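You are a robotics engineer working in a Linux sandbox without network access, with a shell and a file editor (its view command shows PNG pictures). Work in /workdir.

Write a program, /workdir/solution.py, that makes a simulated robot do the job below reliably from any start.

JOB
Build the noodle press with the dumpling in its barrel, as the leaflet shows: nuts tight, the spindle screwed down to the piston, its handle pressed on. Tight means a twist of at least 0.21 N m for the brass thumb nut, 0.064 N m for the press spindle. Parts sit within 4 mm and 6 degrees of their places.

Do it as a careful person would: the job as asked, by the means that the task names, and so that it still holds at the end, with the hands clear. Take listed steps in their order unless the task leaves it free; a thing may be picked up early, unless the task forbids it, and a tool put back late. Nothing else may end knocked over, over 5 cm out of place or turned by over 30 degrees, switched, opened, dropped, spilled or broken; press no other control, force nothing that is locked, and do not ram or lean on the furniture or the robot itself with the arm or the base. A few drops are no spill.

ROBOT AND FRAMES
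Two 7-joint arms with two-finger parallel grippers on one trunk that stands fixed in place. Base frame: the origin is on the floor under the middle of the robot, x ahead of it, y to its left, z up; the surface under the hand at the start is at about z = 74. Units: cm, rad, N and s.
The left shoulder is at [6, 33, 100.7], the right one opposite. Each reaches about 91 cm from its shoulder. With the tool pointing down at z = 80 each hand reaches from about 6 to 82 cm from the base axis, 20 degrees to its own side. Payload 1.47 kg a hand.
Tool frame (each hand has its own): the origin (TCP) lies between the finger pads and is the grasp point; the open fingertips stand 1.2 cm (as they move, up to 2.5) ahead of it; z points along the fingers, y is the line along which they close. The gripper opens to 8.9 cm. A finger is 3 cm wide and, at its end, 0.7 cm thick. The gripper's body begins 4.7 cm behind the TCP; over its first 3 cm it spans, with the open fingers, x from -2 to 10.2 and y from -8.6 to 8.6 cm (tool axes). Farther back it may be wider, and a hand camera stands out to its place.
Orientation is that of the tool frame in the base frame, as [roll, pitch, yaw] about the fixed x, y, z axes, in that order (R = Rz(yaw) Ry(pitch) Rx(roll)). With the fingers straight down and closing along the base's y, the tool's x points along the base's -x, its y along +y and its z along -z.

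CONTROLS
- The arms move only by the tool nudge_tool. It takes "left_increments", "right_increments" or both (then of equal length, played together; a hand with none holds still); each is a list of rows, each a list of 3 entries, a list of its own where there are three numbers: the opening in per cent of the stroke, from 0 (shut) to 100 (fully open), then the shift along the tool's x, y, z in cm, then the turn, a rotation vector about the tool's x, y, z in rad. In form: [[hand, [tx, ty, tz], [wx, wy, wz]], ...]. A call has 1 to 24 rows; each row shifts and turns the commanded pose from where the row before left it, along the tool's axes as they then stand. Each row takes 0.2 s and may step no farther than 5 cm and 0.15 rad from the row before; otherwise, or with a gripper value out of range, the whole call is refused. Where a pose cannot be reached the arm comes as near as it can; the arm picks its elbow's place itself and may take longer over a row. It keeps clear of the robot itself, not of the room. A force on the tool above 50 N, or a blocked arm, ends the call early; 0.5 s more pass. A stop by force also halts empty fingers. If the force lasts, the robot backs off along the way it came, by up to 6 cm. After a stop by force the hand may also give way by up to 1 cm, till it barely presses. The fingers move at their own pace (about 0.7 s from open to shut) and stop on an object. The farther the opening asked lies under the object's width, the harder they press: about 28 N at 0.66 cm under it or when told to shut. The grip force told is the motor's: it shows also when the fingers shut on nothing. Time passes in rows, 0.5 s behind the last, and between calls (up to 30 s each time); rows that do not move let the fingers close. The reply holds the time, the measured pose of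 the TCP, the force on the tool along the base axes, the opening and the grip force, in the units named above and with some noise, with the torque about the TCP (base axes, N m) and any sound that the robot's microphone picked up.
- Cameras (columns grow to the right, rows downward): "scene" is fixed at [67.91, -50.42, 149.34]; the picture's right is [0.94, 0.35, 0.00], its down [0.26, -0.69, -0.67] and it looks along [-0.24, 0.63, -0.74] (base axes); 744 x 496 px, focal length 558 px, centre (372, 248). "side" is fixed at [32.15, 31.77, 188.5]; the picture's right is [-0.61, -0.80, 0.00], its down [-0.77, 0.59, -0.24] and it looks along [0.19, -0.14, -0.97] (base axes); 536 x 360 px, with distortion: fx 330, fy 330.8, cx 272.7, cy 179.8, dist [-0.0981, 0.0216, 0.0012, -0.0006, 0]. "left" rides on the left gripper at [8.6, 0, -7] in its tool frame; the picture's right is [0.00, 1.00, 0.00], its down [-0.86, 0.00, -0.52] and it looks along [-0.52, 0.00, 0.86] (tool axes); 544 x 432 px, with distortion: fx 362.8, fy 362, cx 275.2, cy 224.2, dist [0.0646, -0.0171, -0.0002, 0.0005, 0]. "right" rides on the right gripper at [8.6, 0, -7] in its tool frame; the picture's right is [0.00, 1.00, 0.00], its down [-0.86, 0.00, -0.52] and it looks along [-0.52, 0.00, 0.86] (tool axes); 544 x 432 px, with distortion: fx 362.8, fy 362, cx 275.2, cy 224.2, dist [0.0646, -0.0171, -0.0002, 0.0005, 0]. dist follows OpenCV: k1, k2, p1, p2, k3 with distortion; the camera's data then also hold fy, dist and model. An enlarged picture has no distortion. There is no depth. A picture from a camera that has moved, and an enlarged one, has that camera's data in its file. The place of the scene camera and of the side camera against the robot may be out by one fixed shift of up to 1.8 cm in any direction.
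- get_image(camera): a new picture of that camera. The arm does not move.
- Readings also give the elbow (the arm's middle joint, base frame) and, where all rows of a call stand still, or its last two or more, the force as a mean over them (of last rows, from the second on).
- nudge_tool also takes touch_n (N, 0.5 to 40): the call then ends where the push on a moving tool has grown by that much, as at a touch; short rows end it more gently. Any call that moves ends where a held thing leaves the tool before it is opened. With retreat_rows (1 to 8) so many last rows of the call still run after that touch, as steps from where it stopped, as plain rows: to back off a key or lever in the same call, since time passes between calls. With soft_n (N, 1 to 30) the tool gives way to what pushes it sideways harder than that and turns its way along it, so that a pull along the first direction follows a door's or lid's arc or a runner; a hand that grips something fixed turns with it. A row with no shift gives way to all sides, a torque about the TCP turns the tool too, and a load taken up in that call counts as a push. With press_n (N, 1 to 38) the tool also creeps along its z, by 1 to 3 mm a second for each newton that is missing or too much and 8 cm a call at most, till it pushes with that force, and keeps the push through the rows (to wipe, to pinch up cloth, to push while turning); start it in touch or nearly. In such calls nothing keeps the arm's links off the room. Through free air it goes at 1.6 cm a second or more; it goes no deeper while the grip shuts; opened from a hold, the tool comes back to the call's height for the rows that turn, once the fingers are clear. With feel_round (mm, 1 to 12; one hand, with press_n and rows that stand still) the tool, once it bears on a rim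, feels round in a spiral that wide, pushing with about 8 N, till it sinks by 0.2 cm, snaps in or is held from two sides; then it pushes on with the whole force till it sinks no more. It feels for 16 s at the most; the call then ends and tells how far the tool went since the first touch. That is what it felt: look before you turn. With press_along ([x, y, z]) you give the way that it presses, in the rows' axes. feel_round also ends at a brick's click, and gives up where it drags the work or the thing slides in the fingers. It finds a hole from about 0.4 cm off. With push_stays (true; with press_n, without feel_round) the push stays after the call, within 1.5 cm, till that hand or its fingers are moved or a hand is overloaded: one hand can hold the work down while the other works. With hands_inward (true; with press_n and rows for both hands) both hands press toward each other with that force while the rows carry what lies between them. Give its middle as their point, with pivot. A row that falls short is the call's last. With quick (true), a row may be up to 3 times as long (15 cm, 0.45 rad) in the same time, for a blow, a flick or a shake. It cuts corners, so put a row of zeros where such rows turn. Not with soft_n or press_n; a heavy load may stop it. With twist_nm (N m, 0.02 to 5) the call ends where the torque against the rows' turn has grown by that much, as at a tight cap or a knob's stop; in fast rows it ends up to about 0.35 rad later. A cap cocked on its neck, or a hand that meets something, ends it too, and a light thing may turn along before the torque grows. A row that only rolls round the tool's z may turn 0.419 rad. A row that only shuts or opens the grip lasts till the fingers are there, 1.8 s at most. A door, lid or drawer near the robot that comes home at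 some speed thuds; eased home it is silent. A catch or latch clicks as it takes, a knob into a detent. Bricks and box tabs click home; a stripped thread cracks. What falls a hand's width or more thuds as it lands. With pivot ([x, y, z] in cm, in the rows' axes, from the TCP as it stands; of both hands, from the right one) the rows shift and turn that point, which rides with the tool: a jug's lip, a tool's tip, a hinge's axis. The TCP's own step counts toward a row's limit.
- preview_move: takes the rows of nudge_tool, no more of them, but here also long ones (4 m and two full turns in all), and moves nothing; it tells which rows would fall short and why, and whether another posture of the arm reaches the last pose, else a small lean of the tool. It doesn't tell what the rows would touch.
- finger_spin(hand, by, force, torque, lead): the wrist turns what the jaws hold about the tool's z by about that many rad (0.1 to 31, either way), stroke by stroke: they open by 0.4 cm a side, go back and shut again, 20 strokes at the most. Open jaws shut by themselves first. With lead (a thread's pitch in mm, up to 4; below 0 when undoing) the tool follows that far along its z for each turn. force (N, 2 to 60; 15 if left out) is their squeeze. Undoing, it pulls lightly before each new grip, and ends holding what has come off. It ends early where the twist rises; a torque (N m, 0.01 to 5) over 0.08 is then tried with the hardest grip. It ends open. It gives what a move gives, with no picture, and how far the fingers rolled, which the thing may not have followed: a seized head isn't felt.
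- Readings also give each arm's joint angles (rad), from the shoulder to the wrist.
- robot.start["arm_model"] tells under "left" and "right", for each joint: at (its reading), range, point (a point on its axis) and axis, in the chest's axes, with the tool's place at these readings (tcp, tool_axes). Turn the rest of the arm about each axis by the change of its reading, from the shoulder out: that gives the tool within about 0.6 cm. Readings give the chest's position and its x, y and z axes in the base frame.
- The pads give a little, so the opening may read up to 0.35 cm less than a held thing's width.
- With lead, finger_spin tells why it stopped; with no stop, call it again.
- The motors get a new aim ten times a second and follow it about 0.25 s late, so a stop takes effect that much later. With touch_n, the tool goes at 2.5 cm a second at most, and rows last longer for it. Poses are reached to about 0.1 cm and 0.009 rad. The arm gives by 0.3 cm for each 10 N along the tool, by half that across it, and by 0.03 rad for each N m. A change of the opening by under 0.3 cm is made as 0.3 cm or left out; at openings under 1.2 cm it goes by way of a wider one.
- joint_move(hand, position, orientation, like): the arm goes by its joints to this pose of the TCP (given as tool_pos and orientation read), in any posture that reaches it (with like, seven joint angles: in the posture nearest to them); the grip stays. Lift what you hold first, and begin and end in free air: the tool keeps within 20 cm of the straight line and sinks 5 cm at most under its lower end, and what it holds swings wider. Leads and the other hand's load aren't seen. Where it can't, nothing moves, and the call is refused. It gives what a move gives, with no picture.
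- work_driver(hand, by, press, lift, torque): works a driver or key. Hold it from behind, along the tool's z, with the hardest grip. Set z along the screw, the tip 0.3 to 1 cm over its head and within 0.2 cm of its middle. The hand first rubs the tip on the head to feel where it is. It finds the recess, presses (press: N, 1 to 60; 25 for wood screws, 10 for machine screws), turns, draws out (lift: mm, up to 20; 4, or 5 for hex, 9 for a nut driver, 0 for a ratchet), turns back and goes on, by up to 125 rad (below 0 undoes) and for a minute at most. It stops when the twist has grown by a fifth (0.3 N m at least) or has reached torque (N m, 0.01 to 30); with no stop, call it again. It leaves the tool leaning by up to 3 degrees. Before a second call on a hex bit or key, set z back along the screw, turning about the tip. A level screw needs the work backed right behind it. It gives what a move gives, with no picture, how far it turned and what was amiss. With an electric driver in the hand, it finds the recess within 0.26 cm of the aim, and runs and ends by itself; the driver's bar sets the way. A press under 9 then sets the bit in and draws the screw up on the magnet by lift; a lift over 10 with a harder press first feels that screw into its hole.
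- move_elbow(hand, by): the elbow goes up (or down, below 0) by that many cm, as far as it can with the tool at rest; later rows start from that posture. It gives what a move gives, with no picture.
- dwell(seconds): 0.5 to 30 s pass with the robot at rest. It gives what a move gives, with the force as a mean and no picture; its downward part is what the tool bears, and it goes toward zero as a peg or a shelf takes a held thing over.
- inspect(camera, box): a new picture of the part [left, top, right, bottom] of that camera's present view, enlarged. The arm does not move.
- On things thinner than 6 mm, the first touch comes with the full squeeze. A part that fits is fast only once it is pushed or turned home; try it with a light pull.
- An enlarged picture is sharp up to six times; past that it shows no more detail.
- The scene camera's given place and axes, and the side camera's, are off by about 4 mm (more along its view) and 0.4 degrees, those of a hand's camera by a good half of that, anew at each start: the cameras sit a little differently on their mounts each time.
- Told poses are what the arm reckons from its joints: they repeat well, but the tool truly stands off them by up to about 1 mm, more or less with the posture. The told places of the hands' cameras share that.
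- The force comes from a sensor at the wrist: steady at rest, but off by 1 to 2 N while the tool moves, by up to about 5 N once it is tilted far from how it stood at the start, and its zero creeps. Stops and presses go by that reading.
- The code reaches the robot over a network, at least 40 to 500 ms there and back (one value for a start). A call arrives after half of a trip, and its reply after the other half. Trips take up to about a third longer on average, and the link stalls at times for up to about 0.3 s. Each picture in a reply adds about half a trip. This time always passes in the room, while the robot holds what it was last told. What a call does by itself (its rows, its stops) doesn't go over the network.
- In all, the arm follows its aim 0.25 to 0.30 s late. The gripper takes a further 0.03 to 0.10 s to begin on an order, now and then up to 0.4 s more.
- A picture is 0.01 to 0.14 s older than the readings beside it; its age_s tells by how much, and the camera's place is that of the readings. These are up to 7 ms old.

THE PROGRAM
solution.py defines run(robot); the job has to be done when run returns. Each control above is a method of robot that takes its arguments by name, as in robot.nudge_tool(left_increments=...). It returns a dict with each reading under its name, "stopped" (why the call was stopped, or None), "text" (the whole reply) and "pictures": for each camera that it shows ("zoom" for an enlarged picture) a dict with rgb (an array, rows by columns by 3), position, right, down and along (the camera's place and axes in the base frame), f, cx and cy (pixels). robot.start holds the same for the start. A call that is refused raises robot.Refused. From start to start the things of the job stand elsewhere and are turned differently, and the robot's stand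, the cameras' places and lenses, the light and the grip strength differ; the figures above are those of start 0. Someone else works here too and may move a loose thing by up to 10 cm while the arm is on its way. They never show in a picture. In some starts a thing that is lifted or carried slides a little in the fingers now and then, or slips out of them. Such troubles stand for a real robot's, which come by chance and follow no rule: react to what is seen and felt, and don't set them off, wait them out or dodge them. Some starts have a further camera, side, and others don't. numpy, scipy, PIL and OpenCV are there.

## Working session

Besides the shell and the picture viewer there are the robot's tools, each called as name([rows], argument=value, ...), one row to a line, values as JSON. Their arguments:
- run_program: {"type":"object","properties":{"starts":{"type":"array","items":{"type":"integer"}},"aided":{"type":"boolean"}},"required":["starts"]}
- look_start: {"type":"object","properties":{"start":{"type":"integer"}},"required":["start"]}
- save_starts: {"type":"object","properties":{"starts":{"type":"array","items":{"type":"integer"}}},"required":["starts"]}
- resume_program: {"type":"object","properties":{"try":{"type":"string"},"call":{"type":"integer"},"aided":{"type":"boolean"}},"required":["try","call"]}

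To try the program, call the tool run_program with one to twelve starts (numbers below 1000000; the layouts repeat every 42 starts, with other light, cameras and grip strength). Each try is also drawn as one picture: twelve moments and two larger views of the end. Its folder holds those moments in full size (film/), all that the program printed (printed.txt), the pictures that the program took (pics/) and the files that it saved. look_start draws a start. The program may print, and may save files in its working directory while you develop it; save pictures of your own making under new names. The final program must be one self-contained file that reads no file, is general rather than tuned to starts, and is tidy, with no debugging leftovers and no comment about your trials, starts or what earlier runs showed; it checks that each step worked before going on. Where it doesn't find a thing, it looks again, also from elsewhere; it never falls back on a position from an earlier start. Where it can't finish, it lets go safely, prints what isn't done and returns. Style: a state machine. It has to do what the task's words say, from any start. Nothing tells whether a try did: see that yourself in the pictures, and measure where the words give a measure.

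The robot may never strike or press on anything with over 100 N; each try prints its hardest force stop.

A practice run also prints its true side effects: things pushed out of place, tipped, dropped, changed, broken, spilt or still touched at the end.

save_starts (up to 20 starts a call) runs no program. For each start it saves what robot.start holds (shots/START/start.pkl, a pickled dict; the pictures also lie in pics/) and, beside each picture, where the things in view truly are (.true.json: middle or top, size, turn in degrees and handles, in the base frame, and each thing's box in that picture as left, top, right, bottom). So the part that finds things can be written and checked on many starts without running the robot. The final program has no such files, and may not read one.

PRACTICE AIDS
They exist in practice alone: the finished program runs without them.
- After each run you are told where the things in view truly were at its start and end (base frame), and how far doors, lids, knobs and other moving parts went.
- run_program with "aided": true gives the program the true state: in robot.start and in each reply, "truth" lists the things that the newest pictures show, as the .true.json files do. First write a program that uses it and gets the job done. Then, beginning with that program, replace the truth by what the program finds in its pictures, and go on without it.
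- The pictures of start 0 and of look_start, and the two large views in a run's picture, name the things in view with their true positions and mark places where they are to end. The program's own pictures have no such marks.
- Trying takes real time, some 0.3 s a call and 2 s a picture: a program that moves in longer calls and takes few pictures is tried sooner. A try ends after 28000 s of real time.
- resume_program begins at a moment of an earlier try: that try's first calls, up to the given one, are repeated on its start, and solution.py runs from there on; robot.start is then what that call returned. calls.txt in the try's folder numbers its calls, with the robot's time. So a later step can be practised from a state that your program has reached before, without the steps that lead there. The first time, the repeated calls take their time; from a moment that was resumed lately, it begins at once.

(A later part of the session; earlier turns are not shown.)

```bash
cd /workdir; ls; ls src dev tools; cat src/a_geometry.py src/b_parts.py
```

```text
dev
pics
runs
shots
solution.py
src
start0
tools
v
dev:
base0.py
base1.py
t1.py
t10.py
t11.py
t12.py
t13.py
t14.py
t15.py
t16.py
t2.py
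t3.py
t4.py
t5.py
t6.py
t7.py
t8.py
t9.py

src:
a_geometry.py
b_parts.py
c_vision.py

tools:
cam.py
kin.py
lay.py
log.sh
mont.py
rings.py
vis.py
"""Builds the noodle press from the parts on the two trays, in the leaflet's order.

Parts are found by fitting their drawn shapes to the edges in the hand cameras' pictures.
Lengths are in cm, angles in rad, forces in N and twists in N m.
"""
import itertools
import math
from dataclasses import dataclass, field

import cv2
import numpy as np
from scipy.spatial.transform import Rotation

# ---------------------------------------------------------------------------- geometry

UP = np.array([0.0, 0.0, 1.0])
THIRD = 2 * math.pi / 3
rad = math.radians
norm = np.linalg.norm


def rot(vector):
    return Rotation.from_rotvec(vector).as_matrix()


def rotvec(matrix):
    return Rotation.from_matrix(matrix).as_rotvec()


def wrap(angle, period=2 * math.pi):
    return (angle + period / 2) % period - period / 2


def polar(radius, angle, z=0.0):
    return np.array([radius * math.cos(angle), radius * math.sin(angle), z])


def heading(vector):
    return math.atan2(vector[1], vector[0])


class Pose:
    """A place p and a turn R; `a @ b` chains two poses and `a(points)` maps points."""

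    def __init__(self, p=(0, 0, 0), R=None):
        self.p = np.array(p, float)
        self.R = np.eye(3) if R is None else R

    def __matmul__(self, other):
        return Pose(self.p + self.R @ other.p, self.R @ other.R)

    def __call__(self, points):
        return np.asarray(points) @ self.R.T + self.p

    def __add__(self, shift):
        return Pose(self.p + shift, self.R)

    def local(self, points):
        return (np.asarray(points) - self.p) @ self.R

    def inverse(self):
        return Pose(-self.R.T @ self.p, self.R.T)

    @property
    def yaw(self):
        return math.atan2(self.R[1, 0] - self.R[0, 1], self.R[0, 0] + self.R[1, 1])

    @property
    def tilt(self):
        return math.acos(min(1.0, max(-1.0, self.R[2, 2])))


def upright(p=(0, 0, 0), yaw=0.0):
    return Pose(p, rot(yaw * UP))


def tool_axes(facing, lean=0.0, roll=0.0):
    """Fingers down, the camera on the side `facing`, then leant that way and rolled sideways."""
    return rot(facing * UP) @ rot([roll, 0, 0]) @ rot([0, -lean, 0]) @ np.diag([1.0, -1, -1])


class Prism:
    """A convex polygon, grown by a radius that changes with height: (z, radius) pairs."""

    def __init__(self, profile, corners=((0, 0),), pose=None, hole=False):
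        self.z, self.r = np.array(profile, float).T
        self.corners = np.array(corners, float)[:, :2]
        self.pose = pose or Pose()
        self.hole = hole

    def distance(self, points):
        """Roughly the distance of points from the surface, below zero inside."""
        points = self.pose.local(points)
        x, y, z = points[..., 0], points[..., 1], points[..., 2]
        if len(self.corners) == 1:
            across = np.hypot(x - self.corners[0, 0], y - self.corners[0, 1])
        else:
            across, inside = np.inf, len(self.corners) > 2
            for a, b in zip(self.corners, np.roll(self.corners, -1, 0)):
                (ex, ey), dx, dy = b - a, x - a[0], y - a[1]
                t = np.clip((dx * ex + dy * ey) / (ex * ex + ey * ey), 0, 1)
                across = np.minimum(across, np.hypot(dx - t * ex, dy - t * ey))
                inside = inside & (ex * dy > ey * dx)
            across = np.where(inside, -across, across)
        ends = np.maximum(self.z[0] - z, z - self.z[-1]) - (0.1 if self.hole else 0)
        return np.maximum(across - np.interp(z, self.z, self.r), ends)

    def ring(self, z, radius, spacing):
        """Points round the prism at one height, and the tangents there."""
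        def middles(length, least=0):
            count = max(least, round(length / spacing))
            return (np.arange(count) + 0.5) / max(count, 1)

        points, angles = [], []
        after = np.roll(self.corners, -1, 0)
        bend = 2 * math.pi / len(self.corners)
        for a, b in zip(self.corners, after):
            normal = heading(b - a) - math.pi / 2
            run = middles(norm(b - a), 2 if norm(b - a) else 0)
            arc = middles(radius * bend, round(bend * 1.3) if radius else 0)
            points += [a + run[:, None] * (b - a), np.tile(b, (len(arc), 1))]
            angles += [np.full(len(run), normal), normal + bend * arc]
        angles = np.concatenate(angles)
        cos, sin, zero = np.cos(angles), np.sin(angles), np.zeros(len(angles))
        points = np.c_[np.concatenate(points) + radius * np.c_[cos, sin], zero + z]
        return self.pose(points), np.c_[-sin, cos, zero] @ self.pose.R.T

    def flanks(self, eye, spacing):
        """Points on the outline of a round prism's side as seen from eye, and the tangents."""
        eye = self.pose.local(eye) - [*self.corners[0], 0]
        for z0, z1, r0, r1 in zip(self.z, self.z[1:], self.r, self.r[1:]):
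            if len(self.corners) > 1 or self.hole or z1 - z0 < spacing / 2:
                continue
            slope = (r1 - r0) / (z1 - z0)
            cosine = (r0 + slope * (eye[2] - z0)) / (norm(eye[:2]) + 1e-9)
            count = round((z1 - z0) / spacing + 0.5)
            t = ((np.arange(count) + 0.5) / count)[:, None]
            for side in (-1, 1) if abs(cosine) < 1 else ():
                angle = heading(eye) + side * math.acos(cosine)
                a, b = polar(r0, angle, z0), polar(r1, angle, z1)
                points = a + t * (b - a) + [*self.corners[0], 0]
                yield self.pose(points), np.tile(self.pose.R @ (b - a) / norm(b - a), (count, 1))


class Shape:
    """Prisms less the holes in them.

    It looks the same after a turn by period (0: after any turn). Of a smooth shape only the
    outline shows as an edge.
    """

    def __init__(self, *prisms, period=0.0, smooth=False):
        self.prisms, self.period, self.smooth = prisms, period, smooth
        skin, rings = [], []
        for prism in prisms:
            levels = np.union1d(prism.z[[0, -1]], np.arange(prism.z[0], prism.z[-1], 0.8))
            skin += [prism.ring(z, np.interp(z, prism.z, prism.r), 0.8)[0] for z in levels]
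            for z, radius in zip(prism.z, prism.r):
                points, tangents = prism.ring(z, radius, 0.2 + 0.04 * (radius + np.ptp(prism.corners)))
                solids = [other for other in prisms if other is not prism and not (other.hole or prism.hole)]
                free = np.ones(len(points), bool)
                for other in solids:
                    free &= other.distance(points + (0.01 if z < prism.z[-1] else -0.01) * UP) > 0
                rings.append((points[free], tangents[free]))
        self.skin, self.rings = np.concatenate(skin), rings
        self.height = self.skin[:, 2].max()
        self.radius = norm(self.skin[:, :2], axis=1).max()
        self.middle = self.height / 2 * UP

    def distance(self, points):
        distance = np.inf
        for prism in self.prisms:
            own = prism.distance(points)
            distance = np.maximum(distance, -own) if prism.hole else np.minimum(distance, own)
        return distance

    def hides(self, points, eye, through=False):
        """Which points the shape hides from eye (with through: also which it stands behind)."""
        rays = eye - points
        rays /= norm(rays, axis=1, keepdims=True)
        steps = np.r_[0.06:0.7:0.12, 0.8:4:0.25, 4:max(self.height, self.radius) + 4:0.5]
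        steps = np.r_[steps, -steps[:16]] if through else steps
        return self.distance(points[:, None] + steps[:, None] * rays[:, None]).min(1) < -0.012

    def edges(self, eye):
        """Points on the edges that show from eye, and their tangents, in the shape's frame."""
        found = self.rings + [flank for prism in self.prisms for flank in prism.flanks(eye, 0.4)]
        points, tangents = (np.concatenate(each) for each in zip(*found))
        rays = eye - points
        seen = np.abs((rays * tangents).sum(1)) < 0.9 * norm(rays, axis=1) + (np.abs(tangents[:, 2]) > 0.9) * 99
        seen &= (np.abs(self.distance(points)) < 0.03) & ~self.hides(points, eye, self.smooth)
        return points[seen], tangents[seen]


# ------------------------------------------------------------------------------- parts

TABLE = 74.0        # height of the table's top
TRAY = 74.4         # height of the trays' floors
RIM = 75.4          # height of the trays' rims
LEG_CIRCLE = 7.2    # from the press's axis to its legs
CORNERS = [polar(LEG_CIRCLE, k * THIRD) for k in range(3)]


def tube(radius, z0, z1, **rest):
    return Prism([(z0, radius), (z1, radius)], **rest)


def square(side):
    return [polar(side / math.sqrt(2), (k + 0.5) * math.pi / 2) for k in range(4)]


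SHAPES = {
    "foot": Shape(
        Prism([(0, 9.8), (1.0, 9.8), (1.4, 9.3)]), tube(4.8, 1.4, 1.7), tube(4.42, 1.6, 1.7, hole=True),
        *[tube(1.4, 1.4, 3.2, corners=[c]) for c in CORNERS],
        *[tube(0, 0.5, 3.2, corners=square(1.02), pose=upright(c, heading(c)), hole=True) for c in CORNERS],
        period=THIRD),
    "dish": Shape(Prism([(0, 4.2), (1.7, 5.2)]), Prism([(0.25, 4.0), (1.7, 5.05)], hole=True)),
    "leg": Shape(
        tube(0, 0, 1.7, corners=square(1.0)), tube(0.83, 1.7, 7.68), Prism([(7.68, 0.39), (19.9, 0.39)])),
    "plate": Shape(
        tube(1.6, 0, 0.8, corners=CORNERS), tube(3.07, 0, 0.8, hole=True),
        *[tube(0.44, 0, 0.8, corners=[c], hole=True) for c in CORNERS], period=THIRD),
    "cup": Shape(tube(3.01, 0, 2.38), tube(3.49, 0.8, 1.0), tube(2.74, 0.42, 2.38, hole=True)),
    "barrel": Shape(tube(2.68, 0, 6.18), tube(2.39, 0, 6.18, hole=True)),
    "dumpling": Shape(
        Prism([(0, 1.3), (0.1, 1.7), (0.4, 2.0), (0.8, 2.1), (2.6, 2.1), (3.0, 2.0), (3.3, 1.7), (3.4, 1.3)]),
        smooth=True),
    "piston": Shape(tube(2.3, 0, 1.2), tube(0.79, 1.2, 5.15)),
    "sleeve": Shape(tube(0.79, 0, 9.48), tube(0.44, 0, 9.48, hole=True)),
    "yoke": Shape(
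        *[tube(1.25, 0, 0.8, corners=[(0, 0, 0), c]) for c in CORNERS], tube(1.68, 0, 1.95),
        tube(0.7, 0, 1.95, hole=True), *[tube(0.44, 0, 0.8, corners=[c], hole=True) for c in CORNERS],
        period=THIRD),
    "nut": Shape(tube(1.35, 0, 1.38), tube(0.41, 0, 1.38, hole=True)),
    "spindle": Shape(tube(0.65, 0, 6.05), tube(1.46, 6.05, 7.25), tube(0.49, 7.25, 8.5)),
    "handle": Shape(
        tube(1.08, 0, 2.47),
        *[tube(radius, start, end, pose=Pose(1.75 * UP, rot([side * math.pi / 2, 0, 0])))
          for side in (-1, 1) for radius, start, end in ((0.37, 0.5, 3.1), (0.78, 3.0, 7.5))],
        period=math.pi),
    "holder": Shape(tube(1.3, 0, 2.0)),
}


@dataclass(eq=False)
class Body:
    """A part and where it is believed to be."""
    kind: str
    pose: Pose

    @property
    def shape(self):
        return SHAPES[self.kind]

    @property
    def middle(self):
        return self.pose(self.shape.middle)

    @property
    def top(self):
        return self.pose(self.shape.height * UP)

    @property
    def skin(self):
        return self.pose(self.shape.skin)


@dataclass
class Thread:
    home: float     # height of the part's underside above the table when it is tight
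    pitch: float
    twist: float    # what it is tightened to


@dataclass
class Step:
    """One picture of the leaflet."""
    kind: str
    guide: str              # the part that it goes on or in
    seat: float             # height of its underside above the table where it is let go
    entry: float            # how far it slides along its guide on the way there
    width: float            # between the pads
    opening: float          # of the fingers as they come and go
    tips: float             # height of the lowest fingertip above its underside
    leans: tuple = (0,)     # of the hand that holds it, in degrees
    push: float = 8.0       # that seats it
    count: int = 1
    thread: Thread = None


LEAFLET = [
    Step("dish", "foot", 1.4, 0.6, 0.15, 1.4, 0.85, push=4),
    Step("leg", "foot", 1.5, 1.7, 0.8, 3.0, 13.7, (0, 15, 30, 40), push=14, count=3),
    Step("plate", "leg", 9.2, 12.2, 2.54, 3.5, 0.15),
    Step("cup", "plate", 9.2, 0.8, 6.04, 7.8, 1.15, (0, 15, -15)),
    Step("barrel", "cup", 9.6, 2.0, 5.35, 7.3, 3.2, (0, 15, -15, 30)),
    Step("dumpling", "barrel", 14.2, 1.6, 4.2, 5.8, 1.8, (0, 15, -15, 30), push=0),
    Step("piston", "barrel", 13.0, 2.8, 1.6, 3.5, 3.1, (0, 15, -15, 25), push=3),
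    Step("sleeve", "leg", 10.0, 11.4, 1.58, 3.5, 6.0, (0, 15, 30, 40), count=3),
    Step("yoke", "leg", 19.5, 1.9, 3.38, 5.0, 0.95, (0, 8, -8)),
    Step("nut", "leg", 21.0, 0.4, 2.77, 4.4, 0.3, (0, 10, -10, 20), push=4, count=3,
         thread=Thread(20.3, 0.125, 0.33)),
    Step("spindle", "yoke", 20.3, 1.2, 2.89, 4.6, 5.0, (0, 15, 30, 40), push=4,
         thread=Thread(18.2, 0.35, 0.2)),
    Step("handle", "spindle", 25.5, 1.2, 2.2, 4.0, 0.9, (0, 10, -10, 20, -20), push=19),
]
STEPS = {step.kind: step for step in LEAFLET}
```

```bash
cd /workdir; cat src/c_vision.py
```

```text
# ------------------------------------------------------------------------------ vision

CAMERA = np.array([8.6, 0.0, -7.0])      # a hand camera's place in the tool frame
SIGHT = np.array([-0.516, 0.0, 0.856])   # and the way it looks


def fingertip(width):
    """How far the fingertips stand ahead of the TCP at an opening."""
    return math.sqrt(5.5 ** 2 - (width / 2 - 0.9) ** 2) - 3.0


def hand_boxes(width):
    """The hand as boxes in the tool frame, [lowest corner, highest corner]; fingers first."""
    end, half = fingertip(width), width / 2
    knuckle = min(half + 5.3, 0.27 * width + 6.2)
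    finger = [[(-1.5, half, end - 1), (1.5, half + 0.7, end)],
              [(-1.5, half, end - 4.2), (1.5, half + 1.5, end - 1)],
              [(-1.2, half + 0.3, end - 6), (1.2, half + 2.8, end - 3.0)],
              [(-0.7, half + 1, end - 10), (0.7, knuckle, end - 5.5)]]
    mirrored = [[(lo[0], -hi[1], lo[2]), (hi[0], -lo[1], hi[2])] for lo, hi in finger]
    return np.array(finger + mirrored + [
        [(-2.6, -5.1, -8), (2.6, 5.1, -4.7)], [(-3.6, -5.1, -16), (3.6, 5.1, -8)],
        [(-5.5, -1.6, -12), (-3.2, 1.6, -8.4)], [(-5, -5, -30), (5, 5, -16)],
        [(3.6, -0.5, -13), (6, 0.5, -10.5)], [(6, -0.5, -12), (8.5, 0.5, -9)],
        [(7.6, -1.2, -10), (11, 1.2, -6.7)]], float)


class View:
    """A picture without distortion, its camera's pose, and the hand that carries the camera."""

    def __init__(self, picture, tool, width, mount):
        self.f, self.centre = picture["f"], np.array([picture["cx"], picture["cy"]])
        rgb = np.ascontiguousarray(picture["rgb"], np.uint8)
        if "dist" in picture:
            def matrix(fy):
                return np.array([[self.f, 0, picture["cx"] - 0.5], [0, fy, picture["cy"] - 0.5], [0, 0, 1]])
            maps = cv2.initUndistortRectifyMap(matrix(picture.get("fy", self.f)), np.array(picture["dist"], float),
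                                               None, matrix(self.f), rgb.shape[1::-1], cv2.CV_32FC1)
            rgb = cv2.remap(rgb, *maps, cv2.INTER_LINEAR, borderMode=cv2.BORDER_REPLICATE)
        self.rgb = cv2.GaussianBlur(rgb.astype(np.float32), (0, 0), 0.8)
        self.tone = np.sqrt(self.rgb + 4)
        self.size = np.array(rgb.shape[1::-1])
        axes = np.array([picture[key] for key in ("right", "down", "along")], float).T
        self.told = Pose(picture["position"], Rotation.from_matrix(axes).as_matrix())
        self.tool, self.width, self.fields = tool, width, {}
        self.remount(mount)

    def remount(self, mount):
        """Corrects the camera's pose by a shift and a turn in the tool frame."""
        R = self.tool.R
        self.camera = Pose(self.told.p + R @ mount[:3], rot(R @ mount[3:]) @ self.told.R)

    def project(self, points):
        """Pixel coordinates and depths of points."""
        local = self.camera.local(points)
        depth = np.maximum(local[..., 2], 0.1)
        return local[..., :2] * (self.f / depth[..., None]) + self.centre - 0.5, depth

    def normals(self, points, tangents):
        """Unit normals, in the picture, of edges through points."""
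        normals = np.cross(self.camera.local(points), tangents @ self.camera.R)[..., :2]
        return normals / (norm(normals, axis=-1, keepdims=True) + 1e-9)

    def shows(self, points):
        """Which points lie in the picture and not behind the fingers."""
        pixels, depth = self.project(points)
        shown = ((pixels > 9) & (pixels < self.size - 10)).all(-1) & (depth > 1)
        rays = self.tool.local(points) - CAMERA + 1e-9
        for box in hand_boxes(self.width)[:8]:
            low, high = (box[0] - CAMERA) / rays, (box[1] - CAMERA) / rays
            enter, leave = np.minimum(low, high).max(-1), np.maximum(low, high).min(-1)
            shown &= (enter > leave) | (enter > 0.98)
        return shown

    @staticmethod
    def sample(image, pixels):
        found = cv2.remap(image, pixels.reshape(-1, pixels.shape[-2], 2).astype(np.float32), None, cv2.INTER_LINEAR)
        return found.reshape(*pixels.shape[:-1], -1)

    def colours(self, points):
        return self.sample(self.rgb, self.project(points)[0])

    def field(self, blur):
        """The edges' direction at each pixel, as a doubled angle's cosine and sine; zero where none."""
        blur = round(2 ** (round(2 * math.log2(max(blur, 0.7))) / 2), 1)
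        if blur not in self.fields:
            tone = cv2.GaussianBlur(self.tone, (0, 0), max(0.3 * blur, 0.3))
            dx, dy = cv2.Sobel(tone, -1, 1, 0, scale=0.125), cv2.Sobel(tone, -1, 0, 1, scale=0.125)
            xx, yy, xy = ((a * b).sum(-1) for a, b in ((dx, dx), (dy, dy), (dx, dy)))
            tensor = cv2.GaussianBlur(np.dstack([xx - yy, 2 * xy, xx + yy]), (0, 0), blur)
            floor = 2 * np.median(tensor[::4, ::4, 2]) + 0.02 / blur
            self.fields[blur] = tensor[..., :2] / (tensor[..., 2:] + floor)
        return self.fields[blur]

    def agreement(self, pixels, normals, blur):
        """How well the picture's edges run as expected at the pixels: 1 fully, 0 by chance."""
        found = self.sample(self.field(blur), pixels)
        x, y = normals[..., 0], normals[..., 1]
        return found[..., 0] * (x * x - y * y) + found[..., 1] * 2 * x * y

    def nearest_edges(self, pixels, normals, reach):
        """Distances in pixels along the normals to the likeliest edge, and weights for them."""
        steps = np.linspace(-1, 1, 33) * reach[:, None]
        line = pixels[:, None] + steps[..., None] * normals[:, None]
        aside = normals[:, None, ::-1] * [1, -1]
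        ahead, behind = (sum(self.sample(self.rgb, line + shift * aside + side * normals[:, None])
                             for shift in (-1.5, 0, 1.5)) / 3 for side in (1, -1))
        strength = norm(ahead - behind, axis=-1) / (2 * np.sqrt(ahead.mean((1, 2)) + 4)[:, None])
        peak = np.zeros(strength.shape, bool)
        peak[:, 1:-1] = (strength[:, 1:-1] > strength[:, :-2]) & (strength[:, 1:-1] >= strength[:, 2:])
        trust = strength ** 2 / (strength ** 2 + 0.25)
        likely = peak * trust * strength ** 0.3 * np.exp(-2 * np.linspace(-1, 1, 33) ** 2)
        best, rows = np.clip(likely.argmax(1), 1, 31), np.arange(len(pixels))
        before, at, after = (strength[rows, best + k] for k in (-1, 0, 1))
        fine = np.clip((before - after) / (2 * (before - 2 * at + after) - 1e-9), -0.5, 0.5)
        return steps[rows, best] + fine * reach / 16, (peak * trust)[rows, best]


def outline(bodies, view, others=()):
    """The bodies' edges that nothing known hides in a view: points and tangents."""
    found, eye = [], view.camera.p
    for body in bodies:
        points, tangents = body.shape.edges(body.pose.local(eye))
        points, tangents = body.pose(points), tangents @ body.pose.R.T
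        shown = view.shows(points)
        for other in {*bodies, *others} - {body}:
            if shown.any():
                shown[shown] = ~screens(other, points[shown], eye)
        found.append((points[shown], tangents[shown]))
    return tuple(np.concatenate(each) for each in zip(*found))


def screens(body, points, eye):
    """Which points a body hides from eye."""
    points, eye = body.pose.local(points), body.pose.local(eye)
    rays = eye - points + 1e-9
    low, high = (body.shape.skin.min(0) - points) / rays, (body.shape.skin.max(0) - points) / rays
    enter = np.maximum(np.minimum(low, high).max(1), 0.1 / norm(rays, axis=1))
    leave = np.minimum(np.maximum(low, high).min(1), 1)
    near, hidden = enter < leave, np.zeros(len(points), bool)
    if near.any():
        along = np.linspace(enter[near], leave[near], 20).T
        hidden[near] = body.shape.distance(points[near, None] + along[..., None] * rays[near, None]).min(1) < 0
    return hidden


def balance(normals):
    """Weights that let edges of all directions count alike, so that mere stripes score nothing."""
    sector = (np.arctan2(normals[:, 1], normals[:, 0]) * 4 / math.pi).round().astype(int) % 4
    weights = 1 / (np.bincount(sector)[sector] + 4)
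    return weights / weights.sum()


def likeness(views, bodies, others=()):
    """How well the views' edges agree with the bodies', up to 1; None where too little shows."""
    scores = []
    for view in views:
        points, tangents = outline(bodies, view, others)
        if len(points) >= 16:
            (pixels, depth), normals = view.project(points), view.normals(points, tangents)
            scores.append(view.agreement(pixels, normals, 0.05 * view.f / depth.mean()) @ balance(normals))
    return float(np.mean(scores)) if scores else None


class Group:
    """Bodies that move as one, by about `play` along and about the axes of `frame`."""

    def __init__(self, bodies, play, frame=None):
        self.bodies, self.play = bodies, np.array(play, float)
        self.frame = frame or upright(bodies[0].pose.p)
        self.motion = Pose()

    def move(self, amount):
        motion = self.frame @ Pose(amount[:3], rot(amount[3:])) @ self.frame.inverse()
        for body in self.bodies:
            body.pose = motion @ self.motion.inverse() @ body.pose
        self.motion = motion

    def pulls(self, view, points, tangents, reach):
        """How each edge point's error depends on the group's and the camera's motion; errors; weights."""
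        points, tangents = self.motion(points), tangents @ self.motion.R.T
        (pixels, depth), normals = view.project(points), view.normals(points, tangents)
        errors, weights = view.nearest_edges(pixels, normals, np.maximum(reach * view.f / depth, 3))
        across = np.c_[normals, -((pixels - view.centre) * normals).sum(1) / view.f] @ view.camera.R.T
        own = np.c_[across @ self.frame.R, np.cross(points - self.motion(self.frame.p), across) @ self.frame.R]
        mount = -np.c_[across @ view.tool.R, np.cross(points - view.camera.p, across) @ view.tool.R]
        return own, mount, errors * depth / view.f, weights


def fit(views, groups, reach, others=(), mount_play=np.zeros(6)):
    """Moves the groups onto the edges within reach in the views.

    With mount_play the camera's pose on the hand is fitted as well, and returned.
    """
    play = np.concatenate([group.play for group in groups] + [mount_play])
    free, x = play > 0, np.zeros(len(play))
    others = [*others, *(body for group in groups for body in group.bodies)]
    for turn in range(7):
        if turn in (0, 3):
            edges = []
            for (k, group), view in itertools.product(enumerate(groups), views):
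                points, tangents = outline(group.bodies, view, others)
                if len(points):
                    edges.append((k, view, group.motion.local(points), tangents @ group.motion.R))
        if not edges:
            break
        found = []
        for k, view, points, tangents in edges:
            own, mount, errors, weights = groups[k].pulls(view, points, tangents, reach)
            rows = np.zeros((len(own), len(play)))
            rows[:, 6 * k:6 * k + 6], rows[:, -6:] = own, mount
            found.append((rows[:, free], errors, weights))
        rows, errors, weights = (np.concatenate(each) for each in zip(*found))
        step, prior = np.zeros(free.sum()), play[free] ** -2
        for scale in np.array([1, 0.5, 0.3, 0.25]) * reach:
            weight = weights / (1 + ((errors - rows @ step) / scale) ** 2) ** 2 / 0.1 ** 2
            step = np.linalg.solve(rows.T * weight @ rows + np.diag(prior),
                                   rows.T @ (weight * errors) - prior * x[free])
        x[free] += step
        for k, group in enumerate(groups):
            group.move(x[6 * k:6 * k + 6])
        if mount_play.any():
            for view in views:
                view.remount(x[-6:])
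        reach = max(0.6 * reach, 0.12)
    return x[-6:]


def grid(centre, span, step, z):
    """Level points within span of centre, as rows by columns."""
    xs, ys = (middle + np.arange(-half, half + step / 2, step) for middle, half in zip(centre, span))
    return np.stack(np.broadcast_arrays(xs[:, None], ys, z), -1)


def grid_scores(views, kind, rest, places, yaws, step):
    """For each place and yaw, how well a part that rests there in pose `rest` agrees with the views."""
    shape, total, count = SHAPES[kind], np.zeros((len(places), len(yaws))), np.zeros(len(places))
    for view in views:
        rays = view.camera.p - places
        slants = np.round(np.arctan2(norm(rays[:, :2], axis=1), rays[:, 2]) / 0.25) * 0.25
        slants *= len(yaws) == 1
        shown = view.shows(places + rest(shape.middle)[2] * UP)
        for slant in np.unique(slants[shown]):
            some = np.flatnonzero(shown & (slants == slant))
            points, tangents = shape.edges(rest.local(35 * np.array([math.sin(slant), 0, math.cos(slant)])))
            points, tangents = rest(points), tangents @ rest.R.T
            weights = balance(tangents @ rot([0, slant, 0]))
            few = np.searchsorted(np.cumsum(weights), (np.arange(40) + 0.5) / 40)
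            points, tangents = points[few], tangents[few]
            blur = 0.5 * step * view.f / norm(rays[some], axis=1).mean()
            for k, yaw in enumerate(yaws):
                turns = np.arctan2(rays[some, 1], rays[some, 0]) if len(yaws) == 1 else np.array([yaw])
                turns = rot(turns[:, None] * UP).transpose(0, 2, 1)
                placed = places[some, None] + points @ turns
                normals = view.normals(placed, tangents @ turns)
                total[some, k] += view.agreement(view.project(placed)[0], normals, blur).mean(1)
            count[some] += 1
    return total / (count[:, None] + 0.3)


def is_pale(views, body):
    spots = body.middle + [polar(1.2, angle, 1.2) for angle in range(6)]
    red, _, blue = np.median([view.colours(spots) for view in views] or np.zeros((1, 1, 3)), (0, 1))
    return red > 80 and 0.62 * red < blue < 1.25 * red


def search(views, kind, rest, centre, span, most, others=()):
    """The likeliest places of a part within span of centre, as (likeness, body), best first."""
    shape = SHAPES[kind]
    period = shape.period if abs(rest.R[2, 2]) > 0.99 else 2 * math.pi
    size = norm(rest(shape.skin)[:, :2], axis=1).max()
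    step = min(max(0.4, size / 8), 1.0)

    places, found = grid(centre, span, step, TRAY).reshape(-1, 3), []
    yaws = np.arange(0, period, step / size) if period else [0.0]
    scores = grid_scores(views, kind, rest, places, yaws, step)
    for _ in range(most):
        at, turn = np.unravel_index(scores.argmax(), scores.shape)
        if scores[at, turn] < 0.08:
            break
        scores[norm(places - places[at], axis=1) < 1.5] = 0
        near = grid(places[at], (step, step), step / 3, TRAY).reshape(-1, 3)
        turns = yaws[turn] + np.linspace(-1, 1, 7) * step / size if period else yaws
        fine = grid_scores(views, kind, rest, near, turns, step / 2)
        at, turn = np.unravel_index(fine.argmax(), fine.shape)
        body = Body(kind, upright(near[at], turns[turn]) @ rest)
        seeing = [view for view in views if view.shows(body.middle)]
        fit(seeing, [Group([body], [0.5, 0.5, 0, 0, 0, 0.1 * bool(period)])], 0.4, others)
        if kind != "dumpling" or is_pale(seeing, body):
            found.append((likeness(seeing, [body], others) or 0.0, body))
    return sorted(found, key=lambda each: -each[0])


class Tray:
    """The rectangle of a blue tray."""

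    def __init__(self, corners):
        self.pose = upright([*corners.mean(0), 0], wrap(heading(corners[1] - corners[0]), math.pi / 2))
        self.half = np.abs(self.pose.local(np.c_[corners, np.zeros(4)])).mean(0)[:2]
        x, y = self.half - 0.45
        self.rim = self.pose(tube(0, 0, 0, corners=[(x, y), (-x, y), (-x, -y), (x, -y)]).ring(RIM, 0, 0.5)[0])

    def depth(self, points):
        """How far inside the tray points lie."""
        return (self.half - np.abs(self.pose.local(points)[..., :2])).min(-1)


def find_trays(views, centre, span):
    places = grid(centre, span, 0.3, (TRAY + RIM) / 2)
    votes = np.zeros(places.shape[:2])
    for view in views:
        red, _, blue = np.moveaxis(view.colours(places), -1, 0)
        votes += view.shows(places) * np.where(blue > 1.25 * red + 5, 1, -1)
    mask = cv2.morphologyEx((votes > 0).astype(np.uint8), cv2.MORPH_OPEN, np.ones((7, 7), np.uint8))
    trays = []
    for contour in cv2.findContours(mask, cv2.RETR_EXTERNAL, cv2.CHAIN_APPROX_NONE)[0]:
        if cv2.contourArea(contour) * 0.3 ** 2 > 300:
            points = places[contour[:, 0, 1], contour[:, 0, 0], :2]
            trays.append(Tray(cv2.boxPoints(cv2.minAreaRect(points.astype(np.float32))).astype(float)))
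    return trays
```

```bash
cd /workdir; cat tools/vis.py; cat tools/kin.py; cat dev/base1.py; cat /tmp/s.py; cat tools/log.sh
```

```text
import sys,json,glob,os,time,importlib.util,pickle
import numpy as np,cv2
from PIL import Image
sys.path.insert(0,'/workdir/tools')
src=''.join(open(f).read() for f in sorted(glob.glob('/workdir/src/[a-y]_*.py')))
open('/tmp/sol_mod.py','w').write(src)
sys.path.insert(0,'/tmp')
from sol_mod import *
import sol_mod as S
from mont import mont
np.set_printoptions(suppress=True,precision=3,linewidth=200)
CAMR=np.array([[0,1,0],[-0.8564,0,-0.5163],[-0.5163,0,0.8564]]).T
def pic(f):
    c=json.load(open(f.replace('.png','.json'))); c['rgb']=np.array(Image.open(f).convert('RGB')); return c
def toolof(c):
    R=np.array([c['right'],c['down'],c['along']]).T@CAMR.T
    R=Rotation.from_matrix(R).as_matrix()
    return Pose(np.array(c['position'])-R@CAMERA,R)
def load(f,width=8.89,mount=np.zeros(6),tool=None):
    c=pic(f)
    if tool is None and ('left' in os.path.basename(f) or 'right' in os.path.basename(f)): tool=toolof(c)
    v=View(c,tool,width,mount); v.name=f; return v
def draw(view,bodies,others=(),k=2,crop=None,spacing=0.25,out=700):
    im=np.clip(view.rgb,0,255).astype(np.uint8)
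    P,T=outline(bodies,view,others); s=view.shows(P); uv=view.project(P)[0]
    if crop is None: lo=np.zeros(2); sz=view.size.astype(float)
    else:
        u=uv[s] if s.any() else uv
        c=(u.min(0)+u.max(0))/2; h=(u.max(0)-u.min(0)).max()/2*1.12+6; lo=c-h; sz=np.array([2*h,2*h]); k=out/(2*h)
    M=np.array([[k,0,-lo[0]*k],[0,k,-lo[1]*k]])
    im=cv2.warpAffine(im,M,(int(sz[0]*k),int(sz[1]*k)),flags=cv2.INTER_CUBIC)
    for p,ok in zip(uv,s):
        q=((p-lo)*k*16).astype(int)
        if np.abs(q).max()<1e6: cv2.circle(im,tuple(map(int,q)),20,(255,0,0) if ok else (0,255,255),-1,cv2.LINE_AA,4)
    return Image.fromarray(im)
def truth_bodies(start):
    T={}
    for f in glob.glob(f'/workdir/shots/{start%42}/pics/*.true.json'):
        for t in json.load(open(f))['things']: T[tuple(t['centre'])]=t
    return [body_of(t) for t in T.values()]
def body_of(t):
    kind=t['name'].split()[-1]; yaw=rad(t['yaw']+90); c=np.array(t['centre']); c[2]=t['foot_top_z'][0]
    if kind in('plate','yoke'): c-=polar(1.8,yaw)
    return Body(kind,upright(c,yaw))
def world(start):
    B=truth_bodies(start); get=lambda k:sorted([b for b in B if b.kind==k],key=lambda b:-b.pose.p[1])
    n=get('nut'); l=get('leg')
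    if len(n)<3: B.append(Body('nut',upright(2*n[1].pose.p-n[0].pose.p)))
    if not get('spindle'): B.append(Body('spindle',upright(l[2].pose.p+(l[2].pose.p-l[1].pose.p)*9.5/7.5)))
    B.append(Body('handle',get('cup')[0].pose@Pose([8.3,3,0])))
    return B
def survey_views(run):
    Rf=sorted(glob.glob(f'/workdir/runs/{run}/pics/*right.png')); Lf=sorted(glob.glob(f'/workdir/runs/{run}/pics/*left.png'))
    if len(Lf)>15: Lf=[Lf[0]]+Lf[2:]
    return [load(f) for f in Lf],[load(f) for f in Rf]
MP=np.array([.3,.3,.3,.006,.006,.006])
def calibrated(run):
    B=world(int(run.split('start')[1])); L,R=survey_views(run)
    B[-1]=search(L[3:5]+L[9:10],'handle',Pose(),B[-1].pose.p,(4,4),2)[0][1]
    G=lambda:[Group([b],[.1,.1,0,0,0,0.02*bool(b.shape.period)] if b.kind!='handle' else [1,1,0,0,0,.05]) for b in B]
    ml=fit(L,G(),0.6,mount_play=MP); mr=fit(R,G(),0.6,mount_play=MP)
    fit(L+R,G(),0.3)
    return B,L,R,ml,mr
import numpy as np,pickle
from scipy.spatial.transform import Rotation as Rot
def rodr(a,t):
    K=np.array([[0,-a[2],a[1]],[a[2],0,-a[0]],[-a[1],a[0],0]])
    return np.eye(3)+np.sin(t)*K+(1-np.cos(t))*K@K
class Kin:
    def __init__(s,start,hand):
        m=start['arm_model'][hand]
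        s.at=np.array(m['at']); s.lim=np.array(m['range']); c=np.array(start['chest position'])
        s.pt=np.array(m['point'])+c; s.ax=np.array(m['axis']); s.ax/=np.linalg.norm(s.ax,axis=1)[:,None]
        s.tcp=np.array(m['tcp'])+c; s.R=np.array(m['tool_axes']).T
    def fk(s,q):
        R=np.eye(3);t=np.zeros(3);P=[];A=[]
        for i in range(7):
            P.append(R@s.pt[i]+t);A.append(R@s.ax[i])
            Ri=rodr(s.ax[i],q[i]-s.at[i]); t=t+R@(s.pt[i]-Ri@s.pt[i]); R=R@Ri
        return R@s.tcp+t,R@s.R,np.array(P),np.array(A)
    def ik(s,p,R,q0,it=150,margin=0.03):
        q=np.array(q0,float)
        for _ in range(it):
            x,Rx,P,A=s.fk(q)
            e=np.r_[(p-x)/30,Rot.from_matrix(R@Rx.T).as_rotvec()]
            if np.linalg.norm(e)<2e-4: return q,True
            J=np.r_[np.cross(A,x-P).T/30,A.T]
            free=np.ones(7)
            for k in range(3):
                Jf=J*free; dq=Jf.T@np.linalg.solve(Jf@Jf.T+1e-4*np.eye(6),e)
                dq*=min(1,0.25/np.abs(dq).max())
                bad=((q+dq>s.lim[:,1]-margin)&(dq>0))|((q+dq<s.lim[:,0]+margin)&(dq<0))
                if not bad.any():break
                free[bad]=0
            q=np.clip(q+dq,s.lim[:,0]+margin,s.lim[:,1]-margin)
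        return q,False
import math, time
import numpy as np
import cv2
from scipy.spatial.transform import Rotation as Rot
np.set_printoptions(suppress=True,precision=3,linewidth=200)
rad=math.radians
def unit(v):
    v=np.asarray(v,float); return v/np.linalg.norm(v)
def rot(v): return Rot.from_rotvec(v).as_matrix()
def rz(a): return rot([0,0,a])
def axes(facing, lean=0.0, roll=0.0):
    return rz(facing)@rot([roll,0,0])@rot([0,-lean,0])@np.diag([1.,-1,-1])
def tip(w): return 1.2+math.sqrt(5.5**2-(3.5465-(8.89-w)/2)**2)-4.204
CAM=np.array([8.6,0,-7]); ALONG=np.array([-0.516,0,0.856])
class Arm:
    def __init__(s,robot,hand):
        s.robot=robot; s.hand=hand; s.take(robot.start); s.sync()
        s.open=100 if s.r[hand+'_gripper_force']<3 and s.w>8.7 else (0 if s.r[hand+'_gripper_force']>3 else s.w/8.89*100)
    def take(s,r):
        s.r=r
        s.p=np.array(r[s.hand+'_tool_pos']); s.R=Rot.from_euler('xyz',r[s.hand+'_orientation']).as_matrix()
        s.q=np.array(r[s.hand+'_joint angles']); s.f=np.array(r[s.hand+'_ft_force']); s.w=r[s.hand+'_width']
        s.t=np.array(r[s.hand+'_ft_torque']); s.g=r[s.hand+'_gripper_force']
        return r
    def sync(s): s.cp=s.p.copy(); s.cR=s.R.copy()
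    def rows(s,p,R,step=4.0,turn=0.14):
        d=np.asarray(p)-s.cp
        D=R@s.cR.T
        yaw=math.atan2(D[1,0]-D[0,1],D[0,0]+D[1,1])
        sg=1 if s.hand=='left' else -1
        az=lambda x: math.atan2(x[1]-33*sg,x[0]-6)
        if abs(yaw)>0.3:
            end=sg*(s.q[6]+(s.q[4]*math.cos(s.q[5]) if 0 else 0))+yaw-(az(p)-az(s.cp))
            if abs(end)>math.pi: yaw-=math.copysign(2*math.pi,end)
        rest=Rot.from_matrix(s.cR.T@rz(-yaw)@R).as_rotvec()
        n=max(1,int(math.ceil(max(np.linalg.norm(d)/step,(abs(yaw)+np.linalg.norm(rest))/turn)-1e-6)))
        out=[];Rc=s.cR
        for i in range(1,n+1):
            Rn=rz(yaw*i/n)@s.cR@rot(rest*i/n)
            out.append([s.open,(Rc.T@d/n).tolist(),Rot.from_matrix(Rc.T@Rn).as_rotvec().tolist()]); Rc=Rn
        return out
    def nudge(s,rows,**k):
        return s.take(s.robot.nudge_tool(**{s.hand+'_increments':rows},**k))
    def extra(s):
        return [l for l in s.r['text'].split('\n') if not l.startswith(('clock','left_','right_','chest','left joints','right joints'))]
    def say(s,what):
        print(f"[{s.r['clock']}]",s.hand,what,'p',s.p,'f',s.f,'t',s.t,'w',s.w,'g',s.g,s.r['stopped'] or '',s.extra() or '')
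    def go(s,p=None,R=None,step=4.0,**k):
        p=s.cp.copy() if p is None else np.array(p,float); R=s.cR.copy() if R is None else R
        rows=s.rows(p,R,step)
        for i in range(0,len(rows),24):
            r=s.nudge(rows[i:i+24],**k)
            if r['stopped']: break
        e=s.p-p; er=Rot.from_matrix(R.T@s.R).as_rotvec()
        if r['stopped'] or k or np.linalg.norm(e)>0.3 or np.linalg.norm(er)>0.02: s.sync()
        else: s.cp,s.cR=p,R
        s.say(f'go err {e.round(2)} {er.round(3)} q {s.q.round(2)}')
        return r
    def by(s,d,**k): return s.go(s.cp+np.array(d,float),**k)
    def fine(s,p,tol=0.03):
        p=np.array(p,float)
        for i in range(6):
            e=p-s.p
            if np.linalg.norm(e[:2])<tol and abs(e[2])<0.1: break
            s.nudge([[s.open,(s.cR.T@[0,0,0.2]).tolist(),[0,0,0]],[s.open,(s.cR.T@(0.7*e-[0,0,0.2])).tolist(),[0,0,0]]]+[[s.open,[0,0,0],[0,0,0]]]*2)
        s.cp=p; s.say(f'fine {i} {(s.p-p).round(2)}')
    def grip(s,w):
        s.open=float(np.clip(w/8.89*100,0,100)); s.nudge([[s.open,[0,0,0],[0,0,0]]]); s.say('grip')
    def wait(s,t=0.5):
        s.take(s.robot.dwell(seconds=t)); s.say(f"mean {s.r[s.hand+'_mean force']}")
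    def press(s,n,rows=5,**k):
        s.nudge([[s.open,[0,0,0],[0,0,0]]]*rows,press_n=n,**k); s.sync(); s.say('press')
    def aim(s,target,facing,dist,lean=0.0,**k):
        R=axes(facing,lean)
        return s.go(np.array(target)-R@ALONG*dist-R@CAM,R,**k)
    def zoom(s,P,half=40):
        c=s.p+s.R@CAM; d=s.R.T@(np.array(P)-c); z=d@ALONG
        u=275+363*d[1]/z; v=224+362*(d@[-0.856,0,-0.516])/z
        u=np.clip(u,half*1.26,544-half*1.26); v=np.clip(v,half,432-half)
        return s.robot.inspect(camera=s.hand,box=[int(u-half*1.26),int(v-half),int(u+half*1.26),int(v+half)])
    def shot(s): return s.robot.get_image(camera=s.hand)
def truth(robot,names=None):
    r=robot.get_image(camera='side')
    for t in r['truth']:
        if (names is None or any(n in t['name'] for n in names)): print('   TRUE',t['name'],t['centre'],t['yaw'],t['tilt'],t['foot_top_z'],t['size'])

def down(a,z,n=3,step=0.08):
    a.go([a.cp[0],a.cp[1],z],step=step,touch_n=n); a.wait()
def jm(a,p,R,like):
    a.take(a.robot.joint_move(hand=a.hand,position=list(map(float,p)),orientation=Rot.from_matrix(R).as_euler('xyz').tolist(),like=like)); a.sync(); a.say(f'jm {a.q}')
def pol(r,a): return np.array([r*math.cos(rad(a)),r*math.sin(rad(a)),0])
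def pick(a,P,ztip,w,facing,wo,ask=0,above=10,names=None):
    z=ztip+tip(w); P=np.array([P[0],P[1],0.])
    a.grip(wo); a.go(P+[0,0,z+above],axes(rad(facing))); a.go(P+[0,0,z+3]); a.fine(P+[0,0,z+3]); a.shot(); a.go(P+[0,0,z],step=0.5,touch_n=6)
    a.grip(ask); a.wait(); a.by([0,0,1.5],step=0.5); a.wait(); a.shot()
    return z
def spin(a,**k):
    a.take(a.robot.finger_spin(hand=a.hand,**k)); a.sync(); a.open=a.w/8.89*100; a.say(f'spin {k} q {a.q.round(2)}')
import sys; sys.path.insert(0,'/workdir/tools')
from vis import *
NAMES={'foot':'foot','dish':'dish','plate':'plate','yoke':'yoke','leg':'leg','sleeve':'sleeve','cup':'cup','barrel':'barrel','dumpling':'dumpling','piston':'piston','nut':'nut','spindle':'spindle'}
def truths(start):
    T={}
    for f in glob.glob(f'/workdir/shots/{start}/pics/*.true.json'):
        for t in json.load(open(f))['things']:
            T[tuple(t['centre'])]=t['name'].split()[-1]
    return T
for run in sys.argv[1:]:
    T=truths(int(run.split('start')[1])%42)
    Rf=sorted(glob.glob(f'runs/{run}/pics/*right.png')); Lf=sorted(glob.glob(f'runs/{run}/pics/*left.png'))
    if len(Lf)>15: Lf=[Lf[0]]+Lf[2:]
    V=[load(f) for f in [Rf[0],Rf[2],Rf[3],Lf[0],Lf[3],Lf[4],Lf[10]]]
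    t=time.time(); print([(x.pose.p.round(1),round(math.degrees(x.pose.yaw),1),x.half) for x in find_trays(V,(54,18),(36,70))],time.time()-t)
    for kind in list(SHAPES)[:-1]:
        t=time.time()
        n=3 if kind in('leg','nut','sleeve') else 1
        rest=Pose([0,0,-0.4 if kind=='foot' else 0.1 if kind in('leg','spindle') else 0])
        r=search(V,kind,rest,(54,18),(30,64),n+3)
        out=[]
        for sc,b in r:
            k=min(T,key=lambda c:norm(b.pose.p[:2]-c[:2])); d=norm(b.pose.p[:2]-k[:2])
            out.append(f"{sc:.2f} {T[k] if d<2 else b.pose.p[:2].round()} {d:.2f}")
        print(f'{kind:9s}{time.time()-t:.1f}s ',' | '.join(out))
#!/bin/bash
sed -e 's/\["stopped in row.*//' -e "s/; the commanded pose now lies on the row's line, as far along as the tool got//" -e 's/the force on the tool changed by as much as was asked/TOUCH/' -e 's/  */ /g' runs/$1*/printed.txt
```

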